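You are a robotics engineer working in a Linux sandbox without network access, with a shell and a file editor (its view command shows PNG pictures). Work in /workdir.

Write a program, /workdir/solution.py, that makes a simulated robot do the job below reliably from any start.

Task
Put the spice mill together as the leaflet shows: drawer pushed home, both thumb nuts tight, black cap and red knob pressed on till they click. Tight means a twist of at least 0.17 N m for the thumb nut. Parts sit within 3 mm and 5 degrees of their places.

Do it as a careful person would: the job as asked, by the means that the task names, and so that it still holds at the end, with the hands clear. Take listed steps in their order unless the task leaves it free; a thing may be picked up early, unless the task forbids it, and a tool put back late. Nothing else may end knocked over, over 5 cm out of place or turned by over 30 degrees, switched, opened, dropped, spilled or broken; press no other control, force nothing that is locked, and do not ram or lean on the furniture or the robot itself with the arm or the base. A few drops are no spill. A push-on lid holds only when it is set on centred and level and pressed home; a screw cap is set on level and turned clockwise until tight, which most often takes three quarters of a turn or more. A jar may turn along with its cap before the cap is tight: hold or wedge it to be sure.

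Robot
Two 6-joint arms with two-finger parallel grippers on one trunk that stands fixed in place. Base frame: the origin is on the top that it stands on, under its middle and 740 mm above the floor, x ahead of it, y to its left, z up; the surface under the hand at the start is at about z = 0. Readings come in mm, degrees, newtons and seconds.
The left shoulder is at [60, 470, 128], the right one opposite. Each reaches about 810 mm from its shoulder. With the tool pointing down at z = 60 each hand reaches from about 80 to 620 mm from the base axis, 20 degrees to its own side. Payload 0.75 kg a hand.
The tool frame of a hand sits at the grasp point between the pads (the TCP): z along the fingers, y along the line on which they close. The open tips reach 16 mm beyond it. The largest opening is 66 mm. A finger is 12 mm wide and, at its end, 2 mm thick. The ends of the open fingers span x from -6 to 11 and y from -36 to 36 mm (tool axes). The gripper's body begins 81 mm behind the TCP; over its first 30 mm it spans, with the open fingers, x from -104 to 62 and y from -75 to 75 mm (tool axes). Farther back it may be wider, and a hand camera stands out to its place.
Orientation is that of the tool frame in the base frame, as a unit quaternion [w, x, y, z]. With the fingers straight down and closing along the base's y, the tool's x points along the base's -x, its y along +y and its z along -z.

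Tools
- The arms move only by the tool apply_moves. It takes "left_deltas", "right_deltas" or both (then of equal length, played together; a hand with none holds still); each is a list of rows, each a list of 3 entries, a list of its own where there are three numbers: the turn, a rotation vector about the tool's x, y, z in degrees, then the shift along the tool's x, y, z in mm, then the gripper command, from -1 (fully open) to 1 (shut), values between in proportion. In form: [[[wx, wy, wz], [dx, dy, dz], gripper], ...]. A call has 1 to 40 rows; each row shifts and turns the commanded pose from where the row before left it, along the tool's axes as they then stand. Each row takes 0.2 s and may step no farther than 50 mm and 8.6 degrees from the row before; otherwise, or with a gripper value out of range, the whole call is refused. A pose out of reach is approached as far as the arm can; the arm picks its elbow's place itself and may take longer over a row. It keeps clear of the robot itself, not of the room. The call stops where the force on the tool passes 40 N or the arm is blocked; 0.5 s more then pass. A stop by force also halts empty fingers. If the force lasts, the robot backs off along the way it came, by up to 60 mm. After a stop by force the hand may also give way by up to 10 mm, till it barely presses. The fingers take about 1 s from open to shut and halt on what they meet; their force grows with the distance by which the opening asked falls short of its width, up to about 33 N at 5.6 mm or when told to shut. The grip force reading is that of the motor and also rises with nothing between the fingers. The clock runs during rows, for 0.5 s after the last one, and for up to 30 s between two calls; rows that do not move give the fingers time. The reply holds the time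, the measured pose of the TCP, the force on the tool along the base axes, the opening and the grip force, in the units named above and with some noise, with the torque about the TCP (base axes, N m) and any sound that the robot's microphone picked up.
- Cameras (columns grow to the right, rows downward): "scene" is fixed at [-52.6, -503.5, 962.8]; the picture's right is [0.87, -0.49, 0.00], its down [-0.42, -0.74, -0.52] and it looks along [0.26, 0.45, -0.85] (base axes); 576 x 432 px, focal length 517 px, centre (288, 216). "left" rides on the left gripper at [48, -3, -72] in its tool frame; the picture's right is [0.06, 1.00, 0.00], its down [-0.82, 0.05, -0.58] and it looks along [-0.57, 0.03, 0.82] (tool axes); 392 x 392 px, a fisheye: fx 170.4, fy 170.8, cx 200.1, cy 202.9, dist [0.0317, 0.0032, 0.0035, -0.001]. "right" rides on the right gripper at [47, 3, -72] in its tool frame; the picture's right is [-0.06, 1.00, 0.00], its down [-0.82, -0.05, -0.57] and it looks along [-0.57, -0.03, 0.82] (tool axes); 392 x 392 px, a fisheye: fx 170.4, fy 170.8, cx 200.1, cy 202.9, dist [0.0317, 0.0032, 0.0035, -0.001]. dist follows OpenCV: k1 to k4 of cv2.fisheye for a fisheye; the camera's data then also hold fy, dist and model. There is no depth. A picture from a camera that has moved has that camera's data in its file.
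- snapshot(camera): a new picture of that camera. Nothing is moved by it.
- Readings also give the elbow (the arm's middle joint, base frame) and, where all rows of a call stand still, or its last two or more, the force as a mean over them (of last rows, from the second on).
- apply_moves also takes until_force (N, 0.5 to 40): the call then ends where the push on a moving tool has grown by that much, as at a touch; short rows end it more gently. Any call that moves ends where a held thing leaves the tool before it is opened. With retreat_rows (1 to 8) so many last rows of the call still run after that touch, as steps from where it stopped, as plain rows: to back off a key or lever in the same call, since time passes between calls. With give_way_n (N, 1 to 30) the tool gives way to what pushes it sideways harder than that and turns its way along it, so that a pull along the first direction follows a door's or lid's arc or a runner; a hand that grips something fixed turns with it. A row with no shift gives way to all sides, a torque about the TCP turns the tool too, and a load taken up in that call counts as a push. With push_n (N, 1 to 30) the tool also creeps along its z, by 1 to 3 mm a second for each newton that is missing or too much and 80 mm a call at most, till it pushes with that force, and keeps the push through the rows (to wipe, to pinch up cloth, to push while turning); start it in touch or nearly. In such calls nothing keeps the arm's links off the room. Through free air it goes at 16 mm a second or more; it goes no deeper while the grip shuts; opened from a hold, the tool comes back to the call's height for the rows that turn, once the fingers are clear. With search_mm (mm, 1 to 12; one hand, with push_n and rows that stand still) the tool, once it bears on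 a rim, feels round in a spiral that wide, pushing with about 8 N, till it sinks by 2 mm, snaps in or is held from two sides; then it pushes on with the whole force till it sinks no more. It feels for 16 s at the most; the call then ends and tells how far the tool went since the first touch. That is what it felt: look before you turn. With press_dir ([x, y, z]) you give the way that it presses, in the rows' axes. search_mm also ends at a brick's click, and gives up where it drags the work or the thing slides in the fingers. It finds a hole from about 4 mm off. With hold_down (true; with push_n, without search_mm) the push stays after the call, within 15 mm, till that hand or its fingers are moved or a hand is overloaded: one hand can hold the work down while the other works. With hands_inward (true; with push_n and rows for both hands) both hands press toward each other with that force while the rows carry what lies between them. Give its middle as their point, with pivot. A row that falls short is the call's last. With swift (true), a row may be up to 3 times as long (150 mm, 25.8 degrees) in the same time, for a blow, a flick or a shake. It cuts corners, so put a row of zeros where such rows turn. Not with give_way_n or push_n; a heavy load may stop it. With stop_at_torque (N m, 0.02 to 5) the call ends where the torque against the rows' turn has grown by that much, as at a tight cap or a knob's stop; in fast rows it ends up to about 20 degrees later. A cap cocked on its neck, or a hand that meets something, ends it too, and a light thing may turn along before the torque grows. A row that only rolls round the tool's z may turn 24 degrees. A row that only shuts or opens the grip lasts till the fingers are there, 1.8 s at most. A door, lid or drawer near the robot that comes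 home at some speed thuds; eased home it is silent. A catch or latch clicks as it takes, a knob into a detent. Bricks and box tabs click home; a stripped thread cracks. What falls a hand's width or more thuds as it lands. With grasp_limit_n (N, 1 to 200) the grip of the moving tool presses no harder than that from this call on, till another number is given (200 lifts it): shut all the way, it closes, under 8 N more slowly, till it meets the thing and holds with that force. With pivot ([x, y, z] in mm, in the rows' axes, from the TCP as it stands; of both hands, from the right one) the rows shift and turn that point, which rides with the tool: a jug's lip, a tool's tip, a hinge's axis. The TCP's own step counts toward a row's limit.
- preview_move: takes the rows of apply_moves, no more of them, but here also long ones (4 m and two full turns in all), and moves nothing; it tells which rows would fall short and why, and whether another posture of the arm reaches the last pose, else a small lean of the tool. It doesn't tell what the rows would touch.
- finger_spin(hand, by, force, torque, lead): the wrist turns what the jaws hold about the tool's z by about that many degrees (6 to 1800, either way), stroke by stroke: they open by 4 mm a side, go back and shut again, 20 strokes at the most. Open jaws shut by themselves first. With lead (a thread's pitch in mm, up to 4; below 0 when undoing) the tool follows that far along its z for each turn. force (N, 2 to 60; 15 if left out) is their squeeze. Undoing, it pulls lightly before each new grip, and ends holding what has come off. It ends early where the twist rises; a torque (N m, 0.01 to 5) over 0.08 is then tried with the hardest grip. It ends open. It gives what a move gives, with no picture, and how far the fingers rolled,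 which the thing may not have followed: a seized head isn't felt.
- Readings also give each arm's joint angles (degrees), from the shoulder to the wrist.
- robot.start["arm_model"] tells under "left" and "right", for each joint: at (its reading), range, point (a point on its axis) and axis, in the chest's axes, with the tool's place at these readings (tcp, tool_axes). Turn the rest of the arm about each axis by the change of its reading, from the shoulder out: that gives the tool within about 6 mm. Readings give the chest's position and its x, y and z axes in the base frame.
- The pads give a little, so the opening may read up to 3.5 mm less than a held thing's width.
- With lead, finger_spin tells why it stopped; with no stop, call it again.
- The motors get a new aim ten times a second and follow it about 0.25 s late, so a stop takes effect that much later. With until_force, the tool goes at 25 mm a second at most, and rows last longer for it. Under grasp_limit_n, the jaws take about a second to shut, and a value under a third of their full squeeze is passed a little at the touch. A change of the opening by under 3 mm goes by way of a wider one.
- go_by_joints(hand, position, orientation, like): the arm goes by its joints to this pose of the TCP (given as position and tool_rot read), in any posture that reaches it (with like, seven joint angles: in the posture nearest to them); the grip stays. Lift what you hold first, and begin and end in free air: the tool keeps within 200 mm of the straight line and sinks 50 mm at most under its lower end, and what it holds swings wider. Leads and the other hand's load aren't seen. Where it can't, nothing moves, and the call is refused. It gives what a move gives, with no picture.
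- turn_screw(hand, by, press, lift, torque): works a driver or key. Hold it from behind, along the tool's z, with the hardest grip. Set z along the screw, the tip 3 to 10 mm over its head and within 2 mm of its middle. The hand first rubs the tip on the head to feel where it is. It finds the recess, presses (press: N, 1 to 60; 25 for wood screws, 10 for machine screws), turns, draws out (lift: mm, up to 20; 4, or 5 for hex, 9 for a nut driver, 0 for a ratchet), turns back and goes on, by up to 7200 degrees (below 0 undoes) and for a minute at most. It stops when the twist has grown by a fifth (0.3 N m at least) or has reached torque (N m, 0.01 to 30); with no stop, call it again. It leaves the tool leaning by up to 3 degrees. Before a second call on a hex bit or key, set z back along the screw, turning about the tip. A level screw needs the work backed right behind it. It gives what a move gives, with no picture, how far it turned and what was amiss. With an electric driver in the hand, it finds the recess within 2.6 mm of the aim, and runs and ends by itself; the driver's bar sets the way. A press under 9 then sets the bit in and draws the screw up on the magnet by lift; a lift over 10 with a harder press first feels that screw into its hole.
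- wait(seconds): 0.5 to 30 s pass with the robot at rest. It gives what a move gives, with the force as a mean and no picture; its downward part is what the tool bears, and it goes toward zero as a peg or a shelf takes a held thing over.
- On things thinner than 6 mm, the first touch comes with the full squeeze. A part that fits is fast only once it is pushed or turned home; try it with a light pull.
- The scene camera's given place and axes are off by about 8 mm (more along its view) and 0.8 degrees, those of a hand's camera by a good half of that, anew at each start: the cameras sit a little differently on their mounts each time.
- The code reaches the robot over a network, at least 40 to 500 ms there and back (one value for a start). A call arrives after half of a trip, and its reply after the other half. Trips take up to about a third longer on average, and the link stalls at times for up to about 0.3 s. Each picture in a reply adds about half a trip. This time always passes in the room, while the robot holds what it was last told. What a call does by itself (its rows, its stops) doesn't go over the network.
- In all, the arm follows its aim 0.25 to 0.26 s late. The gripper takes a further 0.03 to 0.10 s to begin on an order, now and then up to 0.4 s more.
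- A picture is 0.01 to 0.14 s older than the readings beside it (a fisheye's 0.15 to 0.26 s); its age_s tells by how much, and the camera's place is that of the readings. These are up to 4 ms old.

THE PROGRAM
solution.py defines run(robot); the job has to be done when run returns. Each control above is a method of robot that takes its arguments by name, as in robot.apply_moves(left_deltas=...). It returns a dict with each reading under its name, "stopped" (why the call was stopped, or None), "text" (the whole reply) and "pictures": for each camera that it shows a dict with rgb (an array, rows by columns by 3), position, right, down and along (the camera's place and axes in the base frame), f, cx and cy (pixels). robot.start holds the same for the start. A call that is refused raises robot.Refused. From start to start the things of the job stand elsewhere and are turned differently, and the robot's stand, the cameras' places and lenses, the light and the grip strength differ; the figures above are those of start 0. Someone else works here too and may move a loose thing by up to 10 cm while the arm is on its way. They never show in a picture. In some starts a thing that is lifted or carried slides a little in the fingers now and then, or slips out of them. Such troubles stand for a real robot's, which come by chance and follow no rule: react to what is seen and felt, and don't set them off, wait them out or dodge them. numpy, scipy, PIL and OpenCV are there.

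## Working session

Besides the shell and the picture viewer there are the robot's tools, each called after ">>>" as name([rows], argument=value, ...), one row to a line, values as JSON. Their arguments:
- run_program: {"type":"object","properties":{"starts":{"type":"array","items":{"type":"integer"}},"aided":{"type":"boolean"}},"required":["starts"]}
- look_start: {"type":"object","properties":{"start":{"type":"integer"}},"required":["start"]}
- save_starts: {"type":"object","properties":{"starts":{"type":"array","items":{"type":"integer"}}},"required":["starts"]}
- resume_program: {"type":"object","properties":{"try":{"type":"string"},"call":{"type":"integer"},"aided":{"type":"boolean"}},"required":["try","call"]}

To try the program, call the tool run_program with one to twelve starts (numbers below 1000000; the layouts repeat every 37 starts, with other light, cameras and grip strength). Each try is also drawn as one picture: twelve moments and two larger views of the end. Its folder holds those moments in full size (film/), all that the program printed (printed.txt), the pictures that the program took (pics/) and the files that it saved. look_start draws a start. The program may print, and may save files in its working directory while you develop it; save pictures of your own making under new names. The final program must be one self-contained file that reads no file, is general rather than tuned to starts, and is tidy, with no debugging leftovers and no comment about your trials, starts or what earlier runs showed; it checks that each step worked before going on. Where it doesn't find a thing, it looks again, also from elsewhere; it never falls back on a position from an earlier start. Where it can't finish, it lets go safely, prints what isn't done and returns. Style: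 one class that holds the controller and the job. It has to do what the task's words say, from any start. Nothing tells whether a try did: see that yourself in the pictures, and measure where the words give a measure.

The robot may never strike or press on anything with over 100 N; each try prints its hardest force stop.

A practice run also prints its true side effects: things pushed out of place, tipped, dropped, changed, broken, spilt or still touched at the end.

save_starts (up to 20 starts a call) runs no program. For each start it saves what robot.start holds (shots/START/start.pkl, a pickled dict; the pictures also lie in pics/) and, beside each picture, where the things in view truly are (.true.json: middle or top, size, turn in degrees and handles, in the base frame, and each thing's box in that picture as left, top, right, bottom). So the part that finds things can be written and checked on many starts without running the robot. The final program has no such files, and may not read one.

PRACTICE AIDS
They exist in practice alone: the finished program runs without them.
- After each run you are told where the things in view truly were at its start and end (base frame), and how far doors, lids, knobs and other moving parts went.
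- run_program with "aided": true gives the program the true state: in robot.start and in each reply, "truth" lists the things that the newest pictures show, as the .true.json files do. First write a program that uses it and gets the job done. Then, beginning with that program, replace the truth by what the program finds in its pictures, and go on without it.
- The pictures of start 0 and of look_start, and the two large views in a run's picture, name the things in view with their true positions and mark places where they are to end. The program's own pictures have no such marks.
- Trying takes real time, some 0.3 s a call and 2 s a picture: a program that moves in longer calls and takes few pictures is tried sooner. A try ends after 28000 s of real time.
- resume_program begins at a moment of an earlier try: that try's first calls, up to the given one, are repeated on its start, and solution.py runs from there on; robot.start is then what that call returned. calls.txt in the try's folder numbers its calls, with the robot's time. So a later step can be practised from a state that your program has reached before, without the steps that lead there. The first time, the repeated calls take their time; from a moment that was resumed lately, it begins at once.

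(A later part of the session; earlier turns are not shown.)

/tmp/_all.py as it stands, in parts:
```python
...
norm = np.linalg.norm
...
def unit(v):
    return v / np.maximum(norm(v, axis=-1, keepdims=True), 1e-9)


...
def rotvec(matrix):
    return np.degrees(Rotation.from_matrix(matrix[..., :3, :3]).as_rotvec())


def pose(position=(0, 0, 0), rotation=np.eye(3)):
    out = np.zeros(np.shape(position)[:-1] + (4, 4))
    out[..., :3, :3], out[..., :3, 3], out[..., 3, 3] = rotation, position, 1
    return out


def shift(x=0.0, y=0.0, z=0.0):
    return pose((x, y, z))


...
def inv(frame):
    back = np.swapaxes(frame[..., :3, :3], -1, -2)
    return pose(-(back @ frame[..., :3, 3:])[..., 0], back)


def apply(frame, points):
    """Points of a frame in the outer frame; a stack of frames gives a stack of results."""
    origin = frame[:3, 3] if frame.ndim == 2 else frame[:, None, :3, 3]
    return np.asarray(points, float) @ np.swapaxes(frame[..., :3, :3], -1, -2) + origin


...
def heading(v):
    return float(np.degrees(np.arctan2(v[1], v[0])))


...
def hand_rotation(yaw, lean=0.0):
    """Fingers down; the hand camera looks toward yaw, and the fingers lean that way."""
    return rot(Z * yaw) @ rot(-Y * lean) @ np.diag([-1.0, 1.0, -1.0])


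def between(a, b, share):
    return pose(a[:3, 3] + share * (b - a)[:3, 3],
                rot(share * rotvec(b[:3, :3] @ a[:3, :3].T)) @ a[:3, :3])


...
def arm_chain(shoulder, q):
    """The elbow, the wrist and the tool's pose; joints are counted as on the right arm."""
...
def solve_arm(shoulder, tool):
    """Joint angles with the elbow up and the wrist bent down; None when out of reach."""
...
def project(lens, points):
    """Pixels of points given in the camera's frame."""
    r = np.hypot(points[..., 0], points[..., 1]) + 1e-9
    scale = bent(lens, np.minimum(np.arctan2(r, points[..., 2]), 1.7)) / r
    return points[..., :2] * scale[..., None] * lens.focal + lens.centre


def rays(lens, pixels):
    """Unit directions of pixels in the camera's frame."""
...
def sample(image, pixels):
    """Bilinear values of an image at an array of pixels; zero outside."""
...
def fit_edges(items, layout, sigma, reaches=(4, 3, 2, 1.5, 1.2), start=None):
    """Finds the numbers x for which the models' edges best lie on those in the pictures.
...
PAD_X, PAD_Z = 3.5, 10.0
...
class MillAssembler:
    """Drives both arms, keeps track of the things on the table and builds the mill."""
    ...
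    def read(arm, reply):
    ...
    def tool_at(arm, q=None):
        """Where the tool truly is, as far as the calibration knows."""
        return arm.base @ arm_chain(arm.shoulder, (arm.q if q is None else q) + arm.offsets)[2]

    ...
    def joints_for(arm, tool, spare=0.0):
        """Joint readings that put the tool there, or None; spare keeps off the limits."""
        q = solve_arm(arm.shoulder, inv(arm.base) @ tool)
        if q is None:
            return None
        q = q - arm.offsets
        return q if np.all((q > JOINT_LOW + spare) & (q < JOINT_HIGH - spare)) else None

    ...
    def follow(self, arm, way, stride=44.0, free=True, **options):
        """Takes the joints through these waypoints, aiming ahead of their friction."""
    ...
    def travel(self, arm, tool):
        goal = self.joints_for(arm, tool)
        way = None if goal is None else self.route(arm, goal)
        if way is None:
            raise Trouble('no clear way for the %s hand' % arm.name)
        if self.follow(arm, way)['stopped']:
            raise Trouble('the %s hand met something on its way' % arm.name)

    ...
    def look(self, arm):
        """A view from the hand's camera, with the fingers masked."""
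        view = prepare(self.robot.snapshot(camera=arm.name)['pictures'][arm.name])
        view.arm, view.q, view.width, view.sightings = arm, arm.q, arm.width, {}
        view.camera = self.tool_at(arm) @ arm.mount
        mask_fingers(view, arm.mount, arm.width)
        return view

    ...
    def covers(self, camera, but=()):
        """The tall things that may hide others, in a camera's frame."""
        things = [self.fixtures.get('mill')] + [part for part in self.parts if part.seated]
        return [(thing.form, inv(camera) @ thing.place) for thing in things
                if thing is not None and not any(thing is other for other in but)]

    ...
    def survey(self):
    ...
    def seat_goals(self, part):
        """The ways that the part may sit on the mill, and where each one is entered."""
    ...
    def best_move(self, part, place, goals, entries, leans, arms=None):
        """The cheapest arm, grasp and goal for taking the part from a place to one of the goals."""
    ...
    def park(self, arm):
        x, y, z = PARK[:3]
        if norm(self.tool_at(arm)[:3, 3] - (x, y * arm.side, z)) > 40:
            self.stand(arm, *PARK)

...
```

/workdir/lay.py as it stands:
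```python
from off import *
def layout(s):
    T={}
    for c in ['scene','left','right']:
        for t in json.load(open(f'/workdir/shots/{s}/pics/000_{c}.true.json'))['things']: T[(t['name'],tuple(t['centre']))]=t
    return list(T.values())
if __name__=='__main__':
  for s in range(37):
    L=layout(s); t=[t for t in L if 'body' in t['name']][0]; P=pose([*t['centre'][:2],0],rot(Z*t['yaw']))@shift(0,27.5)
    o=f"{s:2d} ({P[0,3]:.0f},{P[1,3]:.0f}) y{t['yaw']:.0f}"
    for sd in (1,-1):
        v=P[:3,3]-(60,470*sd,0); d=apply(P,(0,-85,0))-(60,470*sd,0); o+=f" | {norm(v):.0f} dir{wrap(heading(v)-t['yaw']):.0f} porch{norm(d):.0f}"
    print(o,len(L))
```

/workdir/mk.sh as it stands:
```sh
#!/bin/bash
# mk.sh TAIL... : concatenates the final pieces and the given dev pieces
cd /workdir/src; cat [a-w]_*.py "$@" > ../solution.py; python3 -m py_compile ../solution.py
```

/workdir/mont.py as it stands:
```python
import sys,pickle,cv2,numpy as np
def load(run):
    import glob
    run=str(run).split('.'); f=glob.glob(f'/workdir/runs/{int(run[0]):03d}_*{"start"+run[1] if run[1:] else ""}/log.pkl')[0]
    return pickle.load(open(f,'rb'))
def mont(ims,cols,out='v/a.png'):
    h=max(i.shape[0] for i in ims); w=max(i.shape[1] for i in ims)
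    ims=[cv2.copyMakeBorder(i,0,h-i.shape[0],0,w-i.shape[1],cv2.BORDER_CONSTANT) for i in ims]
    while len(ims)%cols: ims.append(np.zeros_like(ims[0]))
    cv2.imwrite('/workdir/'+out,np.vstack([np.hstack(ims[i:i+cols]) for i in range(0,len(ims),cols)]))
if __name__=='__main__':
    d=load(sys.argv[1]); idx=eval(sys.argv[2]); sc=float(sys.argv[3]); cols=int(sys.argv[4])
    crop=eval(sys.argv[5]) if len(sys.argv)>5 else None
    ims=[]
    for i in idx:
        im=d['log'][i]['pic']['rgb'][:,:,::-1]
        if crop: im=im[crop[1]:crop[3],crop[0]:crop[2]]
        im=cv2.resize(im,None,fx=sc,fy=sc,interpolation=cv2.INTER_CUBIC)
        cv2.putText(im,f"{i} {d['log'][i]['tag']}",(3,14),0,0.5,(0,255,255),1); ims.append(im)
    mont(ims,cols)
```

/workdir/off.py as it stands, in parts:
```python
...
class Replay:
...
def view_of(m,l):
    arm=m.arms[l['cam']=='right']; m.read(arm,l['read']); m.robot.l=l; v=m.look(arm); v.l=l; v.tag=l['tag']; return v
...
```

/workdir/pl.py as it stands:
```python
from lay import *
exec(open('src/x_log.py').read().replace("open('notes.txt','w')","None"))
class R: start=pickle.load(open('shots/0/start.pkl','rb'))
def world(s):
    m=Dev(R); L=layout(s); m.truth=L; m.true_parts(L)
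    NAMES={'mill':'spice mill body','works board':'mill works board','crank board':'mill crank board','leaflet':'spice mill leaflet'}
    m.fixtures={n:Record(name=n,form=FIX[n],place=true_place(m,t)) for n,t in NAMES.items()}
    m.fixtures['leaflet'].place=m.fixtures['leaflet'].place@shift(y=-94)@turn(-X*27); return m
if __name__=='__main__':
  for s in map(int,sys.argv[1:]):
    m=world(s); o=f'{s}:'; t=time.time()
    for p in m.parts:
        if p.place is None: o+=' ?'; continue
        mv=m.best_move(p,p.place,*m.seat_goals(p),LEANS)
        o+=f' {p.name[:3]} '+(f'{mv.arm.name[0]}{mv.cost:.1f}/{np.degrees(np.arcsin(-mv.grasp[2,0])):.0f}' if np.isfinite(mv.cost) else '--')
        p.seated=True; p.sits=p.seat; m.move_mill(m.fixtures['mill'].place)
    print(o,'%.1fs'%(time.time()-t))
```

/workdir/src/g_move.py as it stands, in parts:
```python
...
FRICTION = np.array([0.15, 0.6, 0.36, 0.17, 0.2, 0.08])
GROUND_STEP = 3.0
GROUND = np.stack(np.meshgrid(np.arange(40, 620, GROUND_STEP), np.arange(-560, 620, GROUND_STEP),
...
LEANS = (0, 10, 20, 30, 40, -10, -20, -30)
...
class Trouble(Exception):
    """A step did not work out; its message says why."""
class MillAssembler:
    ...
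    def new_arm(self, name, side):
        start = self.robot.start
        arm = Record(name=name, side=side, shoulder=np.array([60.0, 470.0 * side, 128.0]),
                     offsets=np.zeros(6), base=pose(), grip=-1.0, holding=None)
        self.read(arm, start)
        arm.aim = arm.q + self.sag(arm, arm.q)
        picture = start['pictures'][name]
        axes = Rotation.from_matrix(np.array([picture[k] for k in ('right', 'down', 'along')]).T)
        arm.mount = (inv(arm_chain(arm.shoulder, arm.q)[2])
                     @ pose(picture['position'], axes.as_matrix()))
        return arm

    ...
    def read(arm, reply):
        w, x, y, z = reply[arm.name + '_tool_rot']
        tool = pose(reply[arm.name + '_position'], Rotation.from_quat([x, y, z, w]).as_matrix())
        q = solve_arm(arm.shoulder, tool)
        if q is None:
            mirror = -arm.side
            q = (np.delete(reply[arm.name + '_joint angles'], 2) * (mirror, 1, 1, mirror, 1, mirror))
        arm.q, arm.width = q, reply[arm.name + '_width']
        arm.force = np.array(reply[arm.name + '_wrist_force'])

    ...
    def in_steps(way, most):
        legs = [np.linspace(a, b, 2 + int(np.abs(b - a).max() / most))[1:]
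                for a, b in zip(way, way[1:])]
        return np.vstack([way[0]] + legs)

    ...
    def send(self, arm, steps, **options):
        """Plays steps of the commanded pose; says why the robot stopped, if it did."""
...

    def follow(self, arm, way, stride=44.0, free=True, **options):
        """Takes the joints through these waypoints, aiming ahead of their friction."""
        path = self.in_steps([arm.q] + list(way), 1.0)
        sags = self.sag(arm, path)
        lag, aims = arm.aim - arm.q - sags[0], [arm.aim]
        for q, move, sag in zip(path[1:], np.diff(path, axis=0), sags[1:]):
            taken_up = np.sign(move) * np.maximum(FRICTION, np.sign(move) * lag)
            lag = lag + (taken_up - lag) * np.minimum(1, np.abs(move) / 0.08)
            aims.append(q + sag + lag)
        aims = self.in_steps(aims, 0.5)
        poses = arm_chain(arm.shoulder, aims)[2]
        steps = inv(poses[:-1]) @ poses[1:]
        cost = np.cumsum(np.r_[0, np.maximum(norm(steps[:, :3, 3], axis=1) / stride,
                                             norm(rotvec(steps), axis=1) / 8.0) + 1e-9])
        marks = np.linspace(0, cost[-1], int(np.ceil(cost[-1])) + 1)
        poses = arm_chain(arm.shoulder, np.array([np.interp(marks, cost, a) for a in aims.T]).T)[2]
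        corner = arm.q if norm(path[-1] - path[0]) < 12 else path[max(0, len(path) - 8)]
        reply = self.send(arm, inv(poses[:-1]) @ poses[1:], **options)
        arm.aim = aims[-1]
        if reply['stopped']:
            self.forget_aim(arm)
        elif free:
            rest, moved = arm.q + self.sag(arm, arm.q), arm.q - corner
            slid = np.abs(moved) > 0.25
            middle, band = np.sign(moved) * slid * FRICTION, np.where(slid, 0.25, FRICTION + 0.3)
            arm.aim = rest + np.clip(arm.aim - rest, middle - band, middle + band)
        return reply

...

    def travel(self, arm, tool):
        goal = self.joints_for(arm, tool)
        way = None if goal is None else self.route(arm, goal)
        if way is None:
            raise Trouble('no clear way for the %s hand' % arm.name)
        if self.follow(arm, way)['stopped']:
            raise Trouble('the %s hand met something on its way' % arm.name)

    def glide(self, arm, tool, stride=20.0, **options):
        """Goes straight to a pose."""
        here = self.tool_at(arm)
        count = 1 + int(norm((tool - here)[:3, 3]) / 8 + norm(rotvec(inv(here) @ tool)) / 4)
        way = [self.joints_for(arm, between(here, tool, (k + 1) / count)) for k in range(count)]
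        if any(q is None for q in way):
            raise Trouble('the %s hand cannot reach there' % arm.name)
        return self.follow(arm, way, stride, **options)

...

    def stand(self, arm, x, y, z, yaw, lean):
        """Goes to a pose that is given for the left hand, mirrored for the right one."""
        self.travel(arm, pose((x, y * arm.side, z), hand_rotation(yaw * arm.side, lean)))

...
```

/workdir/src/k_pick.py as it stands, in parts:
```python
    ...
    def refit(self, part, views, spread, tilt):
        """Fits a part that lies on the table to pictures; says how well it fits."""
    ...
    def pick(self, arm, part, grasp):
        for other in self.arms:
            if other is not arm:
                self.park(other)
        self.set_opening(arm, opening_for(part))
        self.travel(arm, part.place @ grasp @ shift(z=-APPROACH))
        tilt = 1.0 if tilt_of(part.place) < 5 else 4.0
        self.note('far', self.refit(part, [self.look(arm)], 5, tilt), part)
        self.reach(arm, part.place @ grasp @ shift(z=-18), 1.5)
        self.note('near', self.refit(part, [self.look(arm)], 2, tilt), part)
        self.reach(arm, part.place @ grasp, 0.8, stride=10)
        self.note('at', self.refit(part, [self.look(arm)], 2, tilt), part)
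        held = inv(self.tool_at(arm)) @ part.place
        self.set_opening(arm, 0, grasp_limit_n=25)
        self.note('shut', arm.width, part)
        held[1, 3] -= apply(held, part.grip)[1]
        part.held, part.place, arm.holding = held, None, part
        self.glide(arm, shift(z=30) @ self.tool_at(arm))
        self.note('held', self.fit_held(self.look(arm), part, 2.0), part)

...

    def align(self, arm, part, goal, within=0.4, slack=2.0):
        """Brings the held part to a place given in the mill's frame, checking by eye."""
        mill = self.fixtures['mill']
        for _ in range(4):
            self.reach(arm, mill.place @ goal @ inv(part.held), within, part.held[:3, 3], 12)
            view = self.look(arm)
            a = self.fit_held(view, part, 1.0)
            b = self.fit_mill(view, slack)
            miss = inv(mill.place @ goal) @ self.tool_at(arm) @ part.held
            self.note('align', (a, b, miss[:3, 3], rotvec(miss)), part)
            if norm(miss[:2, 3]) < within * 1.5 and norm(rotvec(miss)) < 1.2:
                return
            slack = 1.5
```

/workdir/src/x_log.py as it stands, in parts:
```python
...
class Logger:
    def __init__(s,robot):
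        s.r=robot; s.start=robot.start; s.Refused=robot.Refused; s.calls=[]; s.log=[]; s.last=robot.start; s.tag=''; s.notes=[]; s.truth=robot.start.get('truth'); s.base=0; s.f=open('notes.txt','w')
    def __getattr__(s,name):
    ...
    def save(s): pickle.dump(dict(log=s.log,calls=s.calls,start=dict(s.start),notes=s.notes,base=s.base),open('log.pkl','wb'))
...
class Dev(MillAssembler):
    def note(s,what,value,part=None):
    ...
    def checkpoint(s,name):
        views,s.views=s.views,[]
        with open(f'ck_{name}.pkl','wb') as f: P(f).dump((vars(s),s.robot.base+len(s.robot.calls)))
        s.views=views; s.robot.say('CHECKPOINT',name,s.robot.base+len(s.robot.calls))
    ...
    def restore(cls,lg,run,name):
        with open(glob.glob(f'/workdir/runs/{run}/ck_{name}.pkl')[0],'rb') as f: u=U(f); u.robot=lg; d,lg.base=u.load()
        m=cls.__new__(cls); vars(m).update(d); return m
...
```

View /workdir/v/a.png

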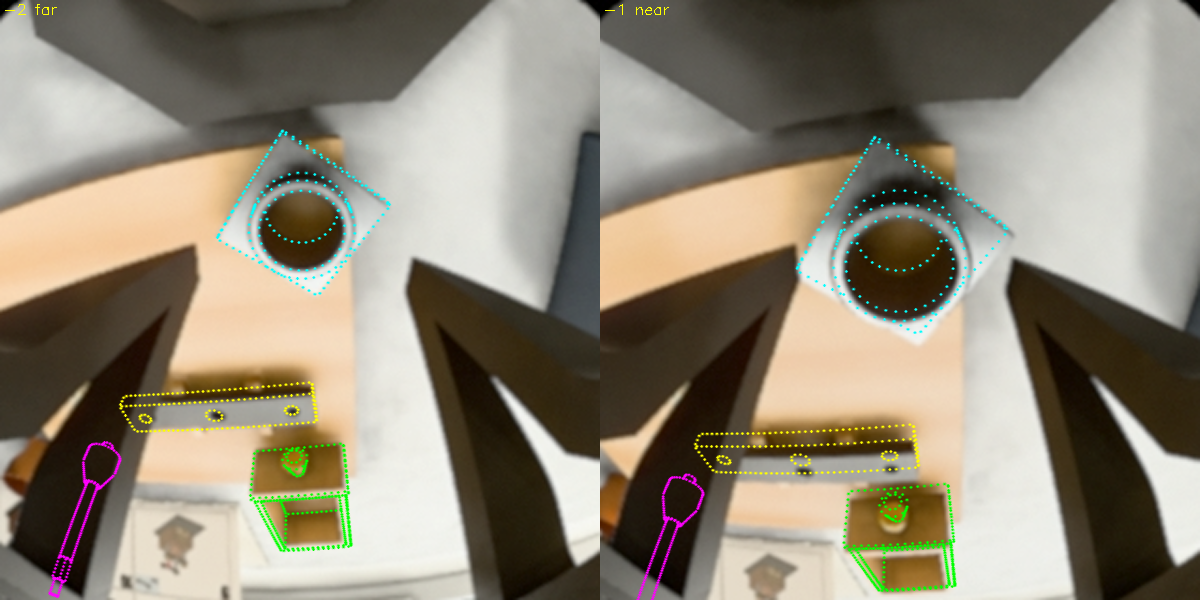

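```bash
cd /workdir && cat > src/x7.py <<'E'


def run(robot):
    lg=Logger(robot); m=Dev.restore(lg,'010_start0','0'); arm=m.arms[0]
    try:
        m.travel(arm,pose((250,330,190),hand_rotation(-40,0))); q0=arm.q.copy()
        for j in (4,3):
            lg.tag='j%d'%j
            for d in [-16,-12,-8,-5,-3,-1,1,3,5,8,12,16,15,14,12,8,5,3,1,-1,-3,-5,-8,-12,-16,-15,-14,0,-0.5,-1,-1.5,-2]:
                q=q0.copy(); q[j]+=d; m.follow(arm,[q],12); m.look(arm)
    finally: lg.save()
E
./mk.sh x_log.py x7.py
```

```text
(no output)
```

>>> resume_program(try="010_start0", call=42)

```text
start 0: the program ran to its end; ended at 114 s after 129 calls; force stops 0; side effects: none; picture: runs/011_start0/film.png
truly, at the start (base frame, mm): spice mill body middle [285.0, 80.0, 74.0], turned -90.0 degrees; mill drawer middle [398.0, 452.0, 35.0], turned -89.0 degrees; ring burr middle [203.0, 471.0, 30.0], turned 139.0 degrees; burr spindle middle [365.0, 300.0, 67.0], turned -90.0 degrees; copper hopper middle [393.0, 205.0, 23.0], turned -131.0 degrees; mill bridge middle [305.0, 413.0, 29.0], turned -90.0 degrees; spacer collar middle [334.0, -34.0, 9.0], turned -78.0 degrees; mill crank middle [187.0, -205.0, 21.0], turned 46.0 degrees; thumb nut middle [148.0, 27.0, 7.0], turned -177.0 degrees; thumb nut middle [210.0, -335.0, 7.0], turned -109.0 degrees; spindle cap middle [381.0, -36.0, 8.0], turned -38.0 degrees; crank knob middle [415.0, -173.0, 18.0], turned -148.0 degrees; spice mill leaflet middle [557.0, 169.0, 133.0], turned -91.0 degrees; mill works board middle [290.0, 370.0, 12.0], turned -90.0 degrees; mill crank board middle [266.0, -180.0, 5.0], turned -98.0 degrees
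truly, at the end (base frame, mm): spice mill body middle [285.0, 80.0, 74.0], turned -90.0 degrees; mill drawer middle [398.0, 452.0, 35.0], turned -89.0 degrees; ring burr middle [203.0, 471.0, 30.0], turned 139.0 degrees; burr spindle middle [365.0, 300.0, 67.0], turned -90.0 degrees; copper hopper middle [393.0, 205.0, 23.0], turned -131.0 degrees; mill bridge middle [305.0, 413.0, 29.0], turned -90.0 degrees; spacer collar middle [334.0, -34.0, 9.0], turned -78.0 degrees; mill crank middle [187.0, -205.0, 21.0], turned 46.0 degrees; thumb nut middle [148.0, 27.0, 7.0], turned -177.0 degrees; thumb nut middle [210.0, -335.0, 7.0], turned -109.0 degrees; spindle cap middle [381.0, -36.0, 8.0], turned -38.0 degrees; crank knob middle [415.0, -173.0, 18.0], turned -148.0 degrees; mill works board middle [290.0, 370.0, 12.0], turned -90.0 degrees; shipping label middle [195.0, 670.0, 75.0], turned -90.0 degrees; spice mill leaflet middle [557.0, 169.0, 133.0], turned -91.0 degrees; label feeder middle [221.0, 670.0, 38.0], turned -90.0 degrees
```

```bash
cd /workdir && cat >> off.py <<'E'
exec(open('/workdir/src/x_log.py').read().replace("open('notes.txt','w')","None"))
def restored(run,name,logrun=None):
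    d=load(logrun or int(run[:3])); m=Dev.restore(Replay(d),run,name); m.d=d; return m
E
sed -i '/^exec(open/d' pl.py
cat > w1.py <<'E'
from off import *
m=restored('010_start0','0',11); arm=m.arms[0]
th=list(m.fixtures.values())[:3]
for l in m.d['log']:
    v=view_of(m,l)
    def lay(x): 
        b=inv(m.tool_at(arm,v.q+np.r_[0,0,0,x[:3]])@arm.mount)@shift(*x[3:]); return [b@t.place for t in th]
    f=fit_edges([(v,t.form,m.covers(v.camera,[t])) for t in th],lay,(2,2,2,.05,.05,.05),(6,4,3,2,1.5,1.2))
    print(l['tag'],v.q[3:5].round(1),'lean',np.degrees(m.tool_at(arm)[:2,2]).round(1),f.x[:3],'%.2f'%f.score,'age',l['pic'].get('age_s'))
E
python3 w1.py
```

```text
j4 [-0.5 69.7] lean [11.8 -9.2] [ 0.31  0.57 -0.39] 0.34 age 0.226
j4 [-0.2 73.4] lean [ 9.1 -6.8] [ 0.31 -0.05 -0.28] 0.39 age 0.238
j4 [-0.2 78. ] lean [ 5.6 -4.3] [-0.15 -0.42 -0.47] 0.36 age 0.237
j4 [-0.  80.8] lean [ 3.4 -2.6] [-0.09 -0.58 -0.46] 0.36 age 0.226
j4 [-0.  82.8] lean [ 1.9 -1.4] [-0.17 -0.3  -0.21] 0.33 age 0.224
j4 [-0.5 84.9] lean [-0.3 -0.4] [-0.19 -0.78 -0.13] 0.31 age 0.239
j4 [-0.2 86.7] lean [-1.5  0.9] [-0.22 -0.28 -0.13] 0.30 age 0.218
j4 [-0.  88.9] lean [-3.1  2.3] [-0.18 -0.13 -0.35] 0.29 age 0.24
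j4 [-0.2 90.6] lean [-4.6  3.1] [-0.05 -0.43 -0.28] 0.28 age 0.239
j4 [-0.3 93.8] lean [-7.2  4.9] [ 0.13 -0.2  -0.33] 0.28 age 0.214
j4 [-0.2 97.8] lean [-10.2   7.2] [ 0.1  -0.09 -0.26] 0.28 age 0.223
j4 [ -0.1 101.9] lean [-13.4   9.7] [ 0.1  -0.22 -0.3 ] 0.28 age 0.222
j4 [ -0.2 101. ] lean [-12.8   9.1] [ 0.1   0.27 -0.29] 0.28 age 0.22
j4 [-0.3 99.7] lean [-11.9   8.2] [ 0.07  0.11 -0.23] 0.29 age 0.219
j4 [-0.2 97.7] lean [-10.1   7.1] [-0.01  0.26 -0.42] 0.30 age 0.228
j4 [-0.1 93.6] lean [-7.4  5.3] [-0.06  0.36 -0.3 ] 0.28 age 0.24
j4 [-0.1 90.5] lean [-4.1  2.8] [ 0.39  0.96 -0.17] 0.30 age 0.238
j4 [-0.2 88.5] lean [-3.1  2. ] [-0.24  0.18 -0.26] 0.29 age 0.227
j4 [-0.4 87. ] lean [-1.8  0.8] [ 0.05  0.24 -0.28] 0.28 age 0.216
j4 [-0.1 84.5] lean [ 0.5 -0.5] [-0.22  0.14 -0.07] 0.32 age 0.214
j4 [-0.2 82.7] lean [ 1.6 -1.5] [-0.15  0.1  -0.23] 0.36 age 0.223
j4 [-0.4 80.6] lean [ 3.6 -3.1] [-0.14  0.09 -0.12] 0.33 age 0.211
j4 [-0.2 77.5] lean [ 5.9 -4.5] [-0.11  0.05 -0.46] 0.37 age 0.21
j4 [-0.3 73.9] lean [ 8.7 -6.7] [ 0.32  0.44 -0.48] 0.39 age 0.232
j4 [-0.2 69.6] lean [12.4 -9.2] [ 0.26  0.57 -0.32] 0.35 age 0.231
j4 [-0.1 70.5] lean [11.6 -8.5] [ 0.29  0.06 -0.22] 0.35 age 0.23
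j4 [-0.4 71.5] lean [10.5 -8.1] [ 0.38  0.06 -0.37] 0.37 age 0.241
j4 [ 0.1 85.5] lean [-0.2  0.3] [-0.11 -0.45 -0.05] 0.30 age 0.222
j4 [-0.1 85. ] lean [-0.3  0.1] [-0.16 -0.12 -0.39] 0.33 age 0.24
j4 [-0.3 84.7] lean [ 0.4 -0.6] [-0.16  0.02  0.08] 0.28 age 0.229
j4 [-0.2 84.1] lean [ 0.6 -0.7] [-0.25 -0.22 -0.4 ] 0.35 age 0.217
j4 [-0.2 83.7] lean [ 1. -1.] [-0.2  -0.1  -0.17] 0.33 age 0.216
j3 [-16.   85.8] lean [ -9.4 -12.5] [ 0.85 -0.14 -0.49] 0.27 age 0.236
j3 [-12.3  85.7] lean [-7.8 -9.3] [-0.29 -0.07 -0.31] 0.24 age 0.235
j3 [-8.1 85.4] lean [-4.8 -6.5] [ 0.    0.17 -0.28] 0.26 age 0.224
j3 [-5.2 85.7] lean [-3.9 -3.5] [-0.39 -0.06 -0.36] 0.25 age 0.222
j3 [-3.4 85.6] lean [-2.2 -2.5] [ 0.13  0.31 -0.24] 0.28 age 0.221
j3 [-1.1 85.6] lean [-1.  -0.7] [-0.36 -0.09 -0.26] 0.28 age 0.233
j3 [ 0.9 85.9] lean [-0.1  1.2] [-0.55 -0.2  -0.09] 0.33 age 0.232
j3 [ 2.6 85.4] lean [1.3 2.3] [-0.36 -0.1  -0.12] 0.37 age 0.23
j3 [ 4.6 85.6] lean [1.9 4.2] [-0.37 -0.15 -0.34] 0.39 age 0.226
j3 [ 8.  85.6] lean [4.4 6.6] [-0.63 -0.01  0.15] 0.37 age 0.225
j3 [11.6 85.7] lean [6.3 9.5] [-0.59 -0.29 -0.49] 0.42 age 0.224
j3 [16.  85.5] lean [ 9.2 12.7] [-0.61 -0.09  0.52] 0.52 age 0.223
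j3 [14.9 85.6] lean [ 8.3 12. ] [-0.12 -0.13  0.41] 0.51 age 0.232
j3 [13.9 85.8] lean [ 7.5 11.4] [-0.22 -0.19  0.32] 0.47 age 0.22
j3 [11.9 85.8] lean [6.3 9.9] [ 0.02 -0.03 -0.09] 0.42 age 0.232
j3 [ 7.7 85.3] lean [4.5 6.1] [ 0.13 -0.07 -0.16] 0.39 age 0.231
j3 [ 4.9 85.7] lean [2.2 4.4] [ 0.03 -0.09 -0.22] 0.38 age 0.22
j3 [ 2.8 85.7] lean [1.3 2.4] [ 0.13 -0.06 -0.02] 0.35 age 0.242
j3 [ 0.7 85.4] lean [0.  0.8] [ 0.19 -0.11 -0.33] 0.36 age 0.24
j3 [-1.1 85.8] lean [-1.6 -0.2] [ 0.02 -0.25 -0.25] 0.29 age 0.229
j3 [-3.3 85.6] lean [-2.1 -2.6] [ 0.25  0.16 -0.29] 0.27 age 0.227
j3 [-5.2 85.5] lean [-3.5 -3.8] [-0.01 -0.06 -0.36] 0.26 age 0.226
j3 [-8.  85.7] lean [-5.  -6.2] [ 0.55  0.04 -0.33] 0.25 age 0.235
j3 [-12.2  85.6] lean [-7.2 -9.6] [ 0.47  0.06 -0.26] 0.25 age 0.224
j3 [-16.3  85.8] lean [ -9.8 -12.6] [ 0.41 -0.14 -0.44] 0.25 age 0.213
j3 [-15.3  85.6] lean [ -9.1 -11.9] [-0.02 -0.02 -0.46] 0.26 age 0.225
j3 [-14.2  85.6] lean [ -8.4 -11.1] [ 0.12 -0.03 -0.29] 0.25 age 0.223
j3 [-0.2 85.7] lean [-0.8  0.3] [-0.84 -0.08 -0.25] 0.29 age 0.236
j3 [-0.7 85.7] lean [-0.8 -0.2] [-0.05 -0.03 -0.13] 0.28 age 0.225
j3 [-1.1 85.5] lean [-1.3 -0.5] [-0.1  -0.24 -0.09] 0.32 age 0.22
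j3 [-1.7 85.5] lean [-1.3 -1.2] [-0.09 -0.06 -0.21] 0.26 age 0.219
j3 [-2.1 85.9] lean [-2.  -1.2] [-0.09 -0.4  -0.48] 0.29 age 0.241
```

```bash
cd /workdir && cat > w2.py <<'E'
from off import *
def campose(p): return pose(p['position'],Rotation.from_matrix(np.array([p[k] for k in('right','down','along')]).T).as_matrix())
for run in (11,10):
    d=load(run); m=MillAssembler(Replay(load(10))); rows=[]
    for l in d['log']:
        if l['cam']!='left': continue
        arm=m.arms[0]; m.read(arm,l['read']); T=arm_chain(arm.shoulder,arm.q)[2]; D=inv(T)@campose(l['pic']); 
        q=np.delete(l['read']['left_joint angles'],2)*(-1,1,1,-1,1,-1)
        rows.append(np.r_[D[:3,3],rotvec(D@inv(arm.mount)),arm.q-q])
    rows=np.array(rows); print(rows.mean(0),'\n',rows.std(0))
print(rows[-4:]); print({k:v for k,v in l['pic'].items() if k!='rgb'})
for c in d['calls'][-8:]: print(c[0],c[2].get('t'),c[2].get('left_position'),c[2].get('left_joint angles'),c[1].get('left_deltas',[0])[-1])
E
python3 w2.py
```

```text
[ 48.43  -1.95 -72.21   0.11  -0.     0.01  -0.01  -0.02   0.02   0.01  -0.05  -0.06] 
 [0.21 0.23 0.23 0.06 0.06 0.07 0.05 0.04 0.05 0.05 0.05 0.08]
[ 47.96  -1.85 -72.18   0.08  -0.06   0.01  -0.02  -0.01   0.02  -0.    -0.06  -0.06] 
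 [0.71 0.41 0.3  0.04 0.08 0.05 0.04 0.06 0.06 0.04 0.06 0.08]
[[ 47.54  -1.72 -72.11   0.01  -0.08  -0.01   0.04   0.03   0.07  -0.04  -0.1   -0.  ]
 [ 48.51  -1.98 -72.48   0.1   -0.04  -0.02  -0.01  -0.01  -0.08  -0.04   0.01   0.03]
 [ 48.67  -1.66 -71.56   0.11  -0.05   0.06   0.    -0.02  -0.02   0.05   0.    -0.05]
 [ 47.74  -1.69 -72.42   0.1   -0.26  -0.03  -0.02  -0.05  -0.    -0.05   0.03  -0.01]]
{'position': array([160.4, 476.6, 140.5]), 'right': array([0.08, 1.  , 0.  ]), 'down': array([ 0.85, -0.07,  0.52]), 'along': array([ 0.52, -0.04, -0.85]), 'f': 170.4, 'cx': 200.1, 'cy': 202.9, 'fy': 170.8, 'dist': array([ 0.03,  0.  ,  0.  , -0.  ]), 'model': 'fisheye', 'age_s': 0.233}
apply_moves 52.0 [287.8, 478.2, 270.6] [-2.1, -24.3, 0.0, 105.8, 0.0, 98.5, -2.5] [[0.0, 0.0, 0.0], [0.0, 0.0, 0.0], -0.5757575757575757]
apply_moves 53.6 [197.0, 472.5, 95.4] [-0.7, -36.9, 0.0, 148.2, -0.2, 71.6, -8.7] [[0.058368420787540176, 0.6632383125298317, 1.4888104252546412], [21.39682995298199, -3.555659431274705, 33.98677834499186], -0.5757575757575757]
snapshot None None None 0
apply_moves 54.7 [201.1, 471.6, 62.1] [-0.1, -30.4, 0.0, 151.6, -0.5, 63.2, -8.5] [[-0.08958436611452517, 0.6075587729916727, 0.010564771907254461], [-4.188147658532884, 0.29628695493613577, 16.73477959129113], -0.5757575757575757]
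apply_moves 55.5 [201.9, 471.2, 61.5] [0.3, -29.9, 0.0, 151.5, -0.6, 62.9, -7.3] [[-0.16124059603763452, -1.000373465527451, -0.6584371869313183], [-5.673610992857661, 0.7825243800728572, -4.545509721510953], -0.5757575757575757]
apply_moves 56.4 [202.9, 472.1, 65.0] [-0.3, -30.7, 0.0, 151.2, -0.5, 63.4, -8.1] [[0.16369801759803795, -0.9067110770663356, -0.058287972599649206], [-0.05872674930293442, 0.16348248404324295, -4.393798672856661], -0.5757575757575757]
snapshot None None None 0
apply_moves 58.2 [206.1, 471.4, 48.0] [-0.4, -25.6, 0.0, 151.9, -0.1, 59.5, -8.2] [[0.29164211901229464, 0.7910790445668092, 0.08483824702033609], [-3.0796420098087083, -0.3539383867380934, 8.951572656658719], -0.5757575757575757]
```

```bash
cd /workdir && cat > src/x7.py <<'E'


def run(robot):
    lg=Logger(robot); m=Dev(lg)
    try:
        m.survey(); m.checkpoint('0')
        for arm in m.arms:
            c=m.fixtures['mill'].place[:3,3]; out=unit((c-arm.shoulder)*(1,1,0))
            for k,(T) in enumerate([pose(c-out*70+Z*185,hand_rotation(heading(out)+20,5)),pose((230,400*arm.side,150),hand_rotation(-20*arm.side,0))]):
                m.travel(arm,T); q0=m.joints_for(arm,T)
                for j in range(6):
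                    lg.tag='j%d%d'%(k,j)
                    for d in (-1,1):
                        q=q0.copy(); q[j]+=2.5*d; m.follow(arm,[q,q0],20); m.look(arm)
            m.park(arm)
    finally: lg.save()
E
./mk.sh x_log.py x7.py
```

```text
(no output)
```

>>> run_program(starts=[7,14,28], aided=true)

```text
start 7: the program ran to its end; ended at 134 s after 144 calls; force stops 0; side effects: none; picture: runs/012_start7/film.png
truly, at the start (base frame, mm): spice mill body middle [263.0, -43.0, 74.0], turned 49.0 degrees; mill drawer middle [190.0, 188.0, 31.0], turned 149.0 degrees; ring burr middle [428.0, 67.0, 13.0], turned -22.0 degrees; burr spindle middle [393.0, 180.0, 67.0], turned -97.0 degrees; copper hopper middle [479.0, 352.0, 30.0], turned -116.0 degrees; mill bridge middle [347.0, 299.0, 29.0], turned -97.0 degrees; spacer collar middle [472.0, -428.0, 9.0], turned 3.0 degrees; mill crank middle [351.0, -321.0, 21.0], turned -166.0 degrees; thumb nut middle [326.0, -267.0, 17.0], turned -103.0 degrees; thumb nut middle [505.0, -263.0, 7.0], turned -16.0 degrees; spindle cap middle [465.0, -277.0, 8.0], turned 3.0 degrees; crank knob middle [221.0, -282.0, 18.0], turned -147.0 degrees; mill crank board middle [339.0, -326.0, 5.0], turned -88.0 degrees; spice mill leaflet middle [581.0, 3.0, 133.0], turned -87.0 degrees; mill works board middle [327.0, 258.0, 12.0], turned -97.0 degrees
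truly, at the end (base frame, mm): spice mill body middle [263.0, -43.0, 74.0], turned 49.0 degrees; mill drawer middle [190.0, 188.0, 31.0], turned 149.0 degrees; ring burr middle [428.0, 67.0, 13.0], turned -22.0 degrees; burr spindle middle [393.0, 180.0, 67.0], turned -97.0 degrees; copper hopper middle [479.0, 352.0, 30.0], turned -116.0 degrees; mill bridge middle [347.0, 299.0, 29.0], turned -97.0 degrees; spacer collar middle [472.0, -428.0, 9.0], turned 3.0 degrees; mill crank middle [351.0, -321.0, 21.0], turned -166.0 degrees; thumb nut middle [326.0, -267.0, 17.0], turned -103.0 degrees; thumb nut middle [505.0, -263.0, 7.0], turned -16.0 degrees; spindle cap middle [465.0, -277.0, 8.0], turned 3.0 degrees; crank knob middle [221.0, -282.0, 18.0], turned -147.0 degrees; shipping label middle [245.0, 570.0, 75.0], turned -90.0 degrees; label feeder middle [271.0, 570.0, 38.0], turned -90.0 degrees; mill crank board middle [339.0, -326.0, 5.0], turned -88.0 degrees; marmalade jar middle [120.0, 625.0, 26.0], turned -90.0 degrees

start 14: the program ran to its end; ended at 129 s after 144 calls; force stops 0; side effects: none; picture: runs/012_start14/film.png
truly, at the start (base frame, mm): spice mill body middle [328.0, -38.0, 74.0], turned -106.0 degrees; mill drawer middle [143.0, 254.0, 28.0], turned 71.0 degrees; ring burr middle [459.0, 296.0, 13.0], turned 43.0 degrees; burr spindle middle [366.0, 222.0, 67.0], turned -99.0 degrees; copper hopper middle [294.0, 101.0, 23.0], turned 105.0 degrees; mill bridge middle [324.0, 342.0, 29.0], turned -99.0 degrees; spacer collar middle [424.0, -389.0, 9.0], turned 13.0 degrees; mill crank middle [144.0, -75.0, 11.0], turned -166.0 degrees; thumb nut middle [378.0, -302.0, 12.0], turned -43.0 degrees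; thumb nut middle [429.0, -316.0, 7.0], turned 20.0 degrees; spindle cap middle [324.0, -234.0, 18.0], turned -144.0 degrees; crank knob middle [154.0, -183.0, 18.0], turned 103.0 degrees; mill crank board middle [292.0, -260.0, 5.0], turned -91.0 degrees; spice mill leaflet middle [556.0, 34.0, 133.0], turned -91.0 degrees; mill works board middle [302.0, 302.0, 12.0], turned -99.0 degrees
truly, at the end (base frame, mm): spice mill body middle [328.0, -38.0, 74.0], turned -106.0 degrees; mill drawer middle [143.0, 254.0, 28.0], turned 71.0 degrees; ring burr middle [459.0, 296.0, 13.0], turned 43.0 degrees; burr spindle middle [366.0, 222.0, 67.0], turned -99.0 degrees; copper hopper middle [294.0, 101.0, 23.0], turned 105.0 degrees; mill bridge middle [324.0, 342.0, 29.0], turned -99.0 degrees; spacer collar middle [424.0, -389.0, 9.0], turned 13.0 degrees; mill crank middle [144.0, -75.0, 11.0], turned -166.0 degrees; thumb nut middle [378.0, -302.0, 12.0], turned -43.0 degrees; thumb nut middle [429.0, -316.0, 7.0], turned 20.0 degrees; spindle cap middle [324.0, -234.0, 18.0], turned -144.0 degrees; crank knob middle [154.0, -183.0, 18.0], turned 103.0 degrees; shipping label middle [195.0, 620.0, 75.0], turned -90.0 degrees; label feeder middle [221.0, 620.0, 38.0], turned -90.0 degrees; mill works board middle [302.0, 302.0, 12.0], turned -99.0 degrees; mill crank board middle [292.0, -260.0, 5.0], turned -91.0 degrees

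start 28: the program ran to its end; ended at 130 s after 144 calls; force stops 0; side effects: none; picture: runs/012_start28/film.png
truly, at the start (base frame, mm): spice mill body middle [228.0, 44.0, 74.0], turned -90.0 degrees; mill drawer middle [212.0, 260.0, 35.0], turned 142.0 degrees; ring burr middle [235.0, 456.0, 17.0], turned 50.0 degrees; burr spindle middle [394.0, 240.0, 67.0], turned -92.0 degrees; copper hopper middle [414.0, 126.0, 23.0], turned 60.0 degrees; mill bridge middle [339.0, 355.0, 29.0], turned -92.0 degrees; spacer collar middle [457.0, -74.0, 9.0], turned 169.0 degrees; mill crank middle [336.0, -253.0, 21.0], turned 105.0 degrees; thumb nut middle [205.0, -232.0, 17.0], turned -154.0 degrees; thumb nut middle [305.0, -347.0, 17.0], turned 34.0 degrees; spindle cap middle [422.0, -343.0, 8.0], turned 15.0 degrees; crank knob middle [419.0, -121.0, 18.0], turned -123.0 degrees; mill crank board middle [285.0, -255.0, 5.0], turned -77.0 degrees; mill works board middle [322.0, 313.0, 12.0], turned -92.0 degrees; spice mill leaflet middle [602.0, 35.0, 133.0], turned -92.0 degrees
truly, at the end (base frame, mm): spice mill body middle [228.0, 44.0, 74.0], turned -90.0 degrees; mill drawer middle [212.0, 260.0, 35.0], turned 142.0 degrees; ring burr middle [235.0, 456.0, 17.0], turned 50.0 degrees; burr spindle middle [394.0, 240.0, 67.0], turned -92.0 degrees; copper hopper middle [414.0, 126.0, 23.0], turned 60.0 degrees; mill bridge middle [339.0, 355.0, 29.0], turned -92.0 degrees; spacer collar middle [457.0, -74.0, 9.0], turned 169.0 degrees; mill crank middle [336.0, -253.0, 21.0], turned 105.0 degrees; thumb nut middle [205.0, -232.0, 17.0], turned -154.0 degrees; thumb nut middle [305.0, -347.0, 17.0], turned 34.0 degrees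; spindle cap middle [422.0, -343.0, 8.0], turned 15.0 degrees; crank knob middle [419.0, -121.0, 18.0], turned -123.0 degrees; shipping label middle [245.0, 620.0, 75.0], turned -90.0 degrees; label feeder middle [271.0, 620.0, 38.0], turned -90.0 degrees; mill works board middle [322.0, 313.0, 12.0], turned -92.0 degrees; mill crank board middle [285.0, -255.0, 5.0], turned -77.0 degrees
```

```bash
cd /workdir && cat > w3.py <<'E'
from off import *
from scipy.optimize import minimize_scalar
for s in (7,14,28):
    m=restored(f'012_start{s}','0',f'12.{s}'); L=[l for l in m.d['log'] if l['tag'].startswith('j')]; out={}
    for a,b in zip(L[::2],L[1::2]):
        j=int(a['tag'][2]); va=view_of(m,a); vb=view_of(m,b); arm=va.arm
        qa,qb=[np.delete(l['read'][arm.name+'_joint angles'],2)*(-arm.side,1,1,-arm.side,1,-arm.side) for l in (a,b)]
        px=np.argwhere((cv2.erode(va.free,np.ones((15,15)))>.9)&(va.tensor[...,2]>4))[:,::-1].astype(float); Ca=m.tool_at(arm,qa)@arm.mount
        d=rays(va.lens,px)@Ca[:3,:3].T; t=(20-Ca[2,3])/np.minimum(d[:,2],-1e-3); ok=t<400; Pw=(Ca[:3,3]+d*t[:,None])[ok]; px=px[ok]
        A,B=[cv2.GaussianBlur(v.lab[...,0],(0,0),1.2)-cv2.GaussianBlur(v.lab[...,0],(0,0),4) for v in (va,vb)]
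        def cost(x): return np.abs(sample(B,project(vb.lens,apply(inv(m.tool_at(arm,qb+np.eye(6)[j]*x)@arm.mount),Pw)))-sample(A,px)).mean()
        xs=np.arange(-1.5,2.5,.02); x=xs[np.argmin([cost(x) for x in xs])]
        out.setdefault((arm.name,a['tag'][1]),[]).append((x,qb[j]-qa[j]))
    for k,v in out.items(): print(s,k,'backlash',np.array(v)[:,0],'reading diff',np.array(v)[:,1])
E
python3 w3.py
```

```text
7 ('left', '0') backlash [0.2  0.02 0.16 0.2  0.04 0.08] reading diff [-0.1  2.1  0.3  0.3 -0.2 -0.1]
7 ('left', '1') backlash [ 0.1  -0.02  0.08  0.28  0.06  0.08] reading diff [-0.8 -0.2 -0.1  0.3  0.2 -0.1]
7 ('right', '0') backlash [0.   0.22 0.34 0.2  0.2  0.14] reading diff [-0.4  0.3  0.7  0.   0.   0. ]
7 ('right', '1') backlash [0.1  0.08 0.2  0.42 0.12 0.08] reading diff [ 0.3 -0.4  0.3  0.1  0.  -0.4]
14 ('left', '0') backlash [0.44 0.18 0.2  0.32 0.14 0.12] reading diff [-0.8  2.3  1.5  0.   1.1 -0.1]
14 ('left', '1') backlash [0.2  0.16 0.14 0.38 0.36 0.06] reading diff [-0.1 -0.5  0.2  1.   0.3  0. ]
14 ('right', '0') backlash [0.24 0.3  0.22 0.1  0.1  0.12] reading diff [ 0.   0.4  0.1  0.3  0.3 -0.6]
14 ('right', '1') backlash [ 0.16 -0.06  0.28  0.2   0.14 -0.02] reading diff [ 0.  -0.2  0.4 -0.1  0.  -1.1]
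28 ('left', '0') backlash [0.56 0.34 0.24 0.08 0.24 0.06] reading diff [-0.1  1.9 -0.4  0.2  0.1  0. ]
28 ('left', '1') backlash [ 0.18  0.42  0.2   0.32  0.12 -0.08] reading diff [ 0.2 -0.5  0.1  0.3  0.   0. ]
28 ('right', '0') backlash [0.5  0.4  0.2  0.22 0.24 0.24] reading diff [-0.4  1.7 -0.5  0.   0.5 -0.3]
28 ('right', '1') backlash [ 0.4   0.36  0.24  0.18  0.12 -0.02] reading diff [ 0.3 -0.3  0.3  0.   0.  -0.3]
```

```bash
cd /workdir && python3 - <<'E'
s=open('src/g_move.py').read()
a=s.index("    def follow(self"); b=s.index("    def travel(self")
s=s[:a]+'''    def steps_along(self, arm, way, stride):
        """Steps that take the joints along these waypoints, aiming ahead of their friction."""
        path = self.in_steps(way, 1.0)
        sags = self.sag(arm, path)
        lag, aims = arm.aim - path[0] - sags[0], [arm.aim]
        for q, move, sag in zip(path[1:], np.diff(path, axis=0), sags[1:]):
            taken_up = np.sign(move) * np.maximum(FRICTION, np.sign(move) * lag)
            lag = lag + (taken_up - lag) * np.minimum(1, np.abs(move) / 0.08)
            aims.append(q + sag + lag)
        aims = self.in_steps(aims, 0.5)
        poses = arm_chain(arm.shoulder, aims)[2]
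        steps = inv(poses[:-1]) @ poses[1:]
        cost = np.cumsum(np.r_[0, np.maximum(norm(steps[:, :3, 3], axis=1) / stride,
                                             norm(rotvec(steps), axis=1) / 8.0) + 1e-9])
        marks = np.linspace(0, cost[-1], int(np.ceil(cost[-1])) + 1)
        poses = arm_chain(arm.shoulder, np.array([np.interp(marks, cost, a) for a in aims.T]).T)[2]
        arm.aim = aims[-1]
        return list(inv(poses[:-1]) @ poses[1:])

    def follow(self, arm, way, stride=44.0, **options):
        way = [arm.q] + list(way)
        path = self.in_steps(way, 1.0)
        reply = self.send(arm, self.steps_along(arm, way, stride) + [pose()], **options)
        self.anchor_aim(arm, reply, arm.q - path[max(0, len(path) - 8)])
        return reply

    def anchor_aim(self, arm, reply, moved):
        """The aim of a joint that has just slid lies one friction ahead of it."""
        rest, slid = arm.q + self.sag(arm, arm.q), np.abs(moved) > 0.25
        if reply['stopped']:
            arm.aim = arm.q
        else:
            arm.aim = rest + np.where(slid, np.sign(moved) * FRICTION,
                                      np.clip(arm.aim - rest, -FRICTION - 0.3, FRICTION + 0.3))

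'''+s[b:]
a=s.index("    def glide(self"); b=s.index("    def stand(self")
s=s[:a]+'''    def line_to(self, arm, tool):
        here = self.tool_at(arm)
        count = 1 + int(norm((tool - here)[:3, 3]) / 8 + norm(rotvec(inv(here) @ tool)) / 4)
        way = [self.joints_for(arm, between(here, tool, (k + 1) / count)) for k in range(count)]
        if any(q is None for q in way):
            raise Trouble('the %s hand cannot reach there' % arm.name)
        return way

    def glide(self, arm, tool, stride=20.0, **options):
        return self.follow(arm, self.line_to(arm, tool), stride, **options)

    def reach(self, arm, tool, onward, within=0.7, point=(0, 0, 10)):
        """Comes to a pose with every joint turning the way it will when the hand goes onward.

        That takes up the joints' friction and play alike each time.
        """
        way = self.line_to(arm, shift(*-RUN_UP * onward) @ tool)
        goal = self.line_to(arm, tool)[-1]
        run = goal - way[-1]
        arm.sense = np.where(np.abs(run) > 0.25, np.sign(run), arm.sense)
        way[-1] = goal - arm.sense * np.maximum(np.abs(run), TAKE_UP)
        for _ in range(3):
            steps = self.steps_along(arm, [arm.q] + way, 25) + [pose()]
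            reply = self.send(arm, steps + self.steps_along(arm, [way[-1], goal], 8) + [pose()])
            self.anchor_aim(arm, reply, arm.sense)
            if reply['stopped']:
                raise Trouble('the %s hand met something' % arm.name)
            miss = apply(self.tool_at(arm), point) - apply(tool, point)
            self.note('   reach', miss)
            if norm(miss - 0.7 * (miss @ onward) * onward) < within:
                break
            way = way[-1:]

    def go_on(self, arm, tool, stride=5.0, **options):
        """Goes on from where reach ended, without turning a joint back by a little."""
        way = np.array(self.line_to(arm, tool))
        back = (way[-1] - arm.q) * arm.sense
        held = (back < 0) & (back > -0.15)
        way[:, held] = arm.q[held]
        return self.follow(arm, way, stride, **options)

'''+s[b:]
s=s.replace("GROUND_STEP = 3.0","TAKE_UP = np.array([0.8, 1.2, 0.9, 0.7, 0.7, 0.6])\nRUN_UP = 14.0\nGROUND_STEP = 3.0")
s=s.replace("grip=-1.0, holding=None)","grip=-1.0, holding=None, sense=np.ones(6))")
a=s.index("        w, x, y, z = reply"); b=s.index("        arm.force =")
s=s[:a]+'''        mirror = np.array([-arm.side, 1, 1, -arm.side, 1, -arm.side])
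        arm.q = np.delete(reply[arm.name + '_joint angles'], 2) * mirror
        w, x, y, z = reply[arm.name + '_tool_rot']
        tool = pose(reply[arm.name + '_position'], Rotation.from_quat([x, y, z, w]).as_matrix())
        q = solve_arm(arm.shoulder, tool)
        if q is not None and np.abs(q - arm.q).max() < 1:
            arm.q = (arm.q + q) / 2
        arm.width = reply[arm.name + '_width']
'''+s[b:]
open('src/g_move.py','w').write(s)
s=open('src/k_pick.py').read()
a=s.index("        self.reach(arm, part.place @ grasp @ shift(z=-18)"); b=s.index("        held = inv(self.tool_at(arm))")
s=s[:a]+'''        for _ in range(3):
            tool = part.place @ grasp
            self.reach(arm, tool @ shift(z=-18), tool[:3, 2], 1.2)
            self.note('near', self.refit(part, [self.look(arm)], 3, tilt), part)
            if norm(apply(inv(self.tool_at(arm)) @ part.place, part.grip)[:2] - (PAD_X, 0)) < 1.3:
                break
        self.go_on(arm, part.place @ grasp, until_force=12)
        self.note('at', self.refit(part, [self.look(arm)], 2, tilt), part)
'''+s[b:]
s=s.replace("self.reach(arm, mill.place @ goal @ inv(part.held), within, part.held[:3, 3], 12)","self.reach(arm, mill.place @ goal @ inv(part.held), onward, within, part.held[:3, 3])")
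s=s.replace("within=0.4, slack=2.0):","within=0.4, slack=2.0, onward=-Z):")
open('src/k_pick.py','w').write(s)
E
cat > src/x6.py <<'E'


def run(robot):
    lg=Logger(robot); m=Dev.restore(lg,'010_start0','0')
    for a in m.arms: a.sense=np.ones(6)
    try:
        part=m.parts[1]; mv=m.best_move(part,part.place,*m.seat_goals(part),LEANS); m.note('plan',(mv.cost,mv.arm.name))
        arm=mv.arm; m.pick(arm,part,mv.grasp); goal=inv(m.fixtures['mill'].place)@mv.goal
        m.travel(arm,mv.goal@shift(z=part.stops[0]+15)@inv(part.held))
        m.align(arm,part,goal@shift(z=part.stops[0]+15),1.0,5)
        m.align(arm,part,goal@shift(z=part.stops[0]+3))
        m.goal=goal; m.checkpoint('1')
    finally: lg.save()
E
./mk.sh x_log.py x6.py
```

```text
(no output)
```

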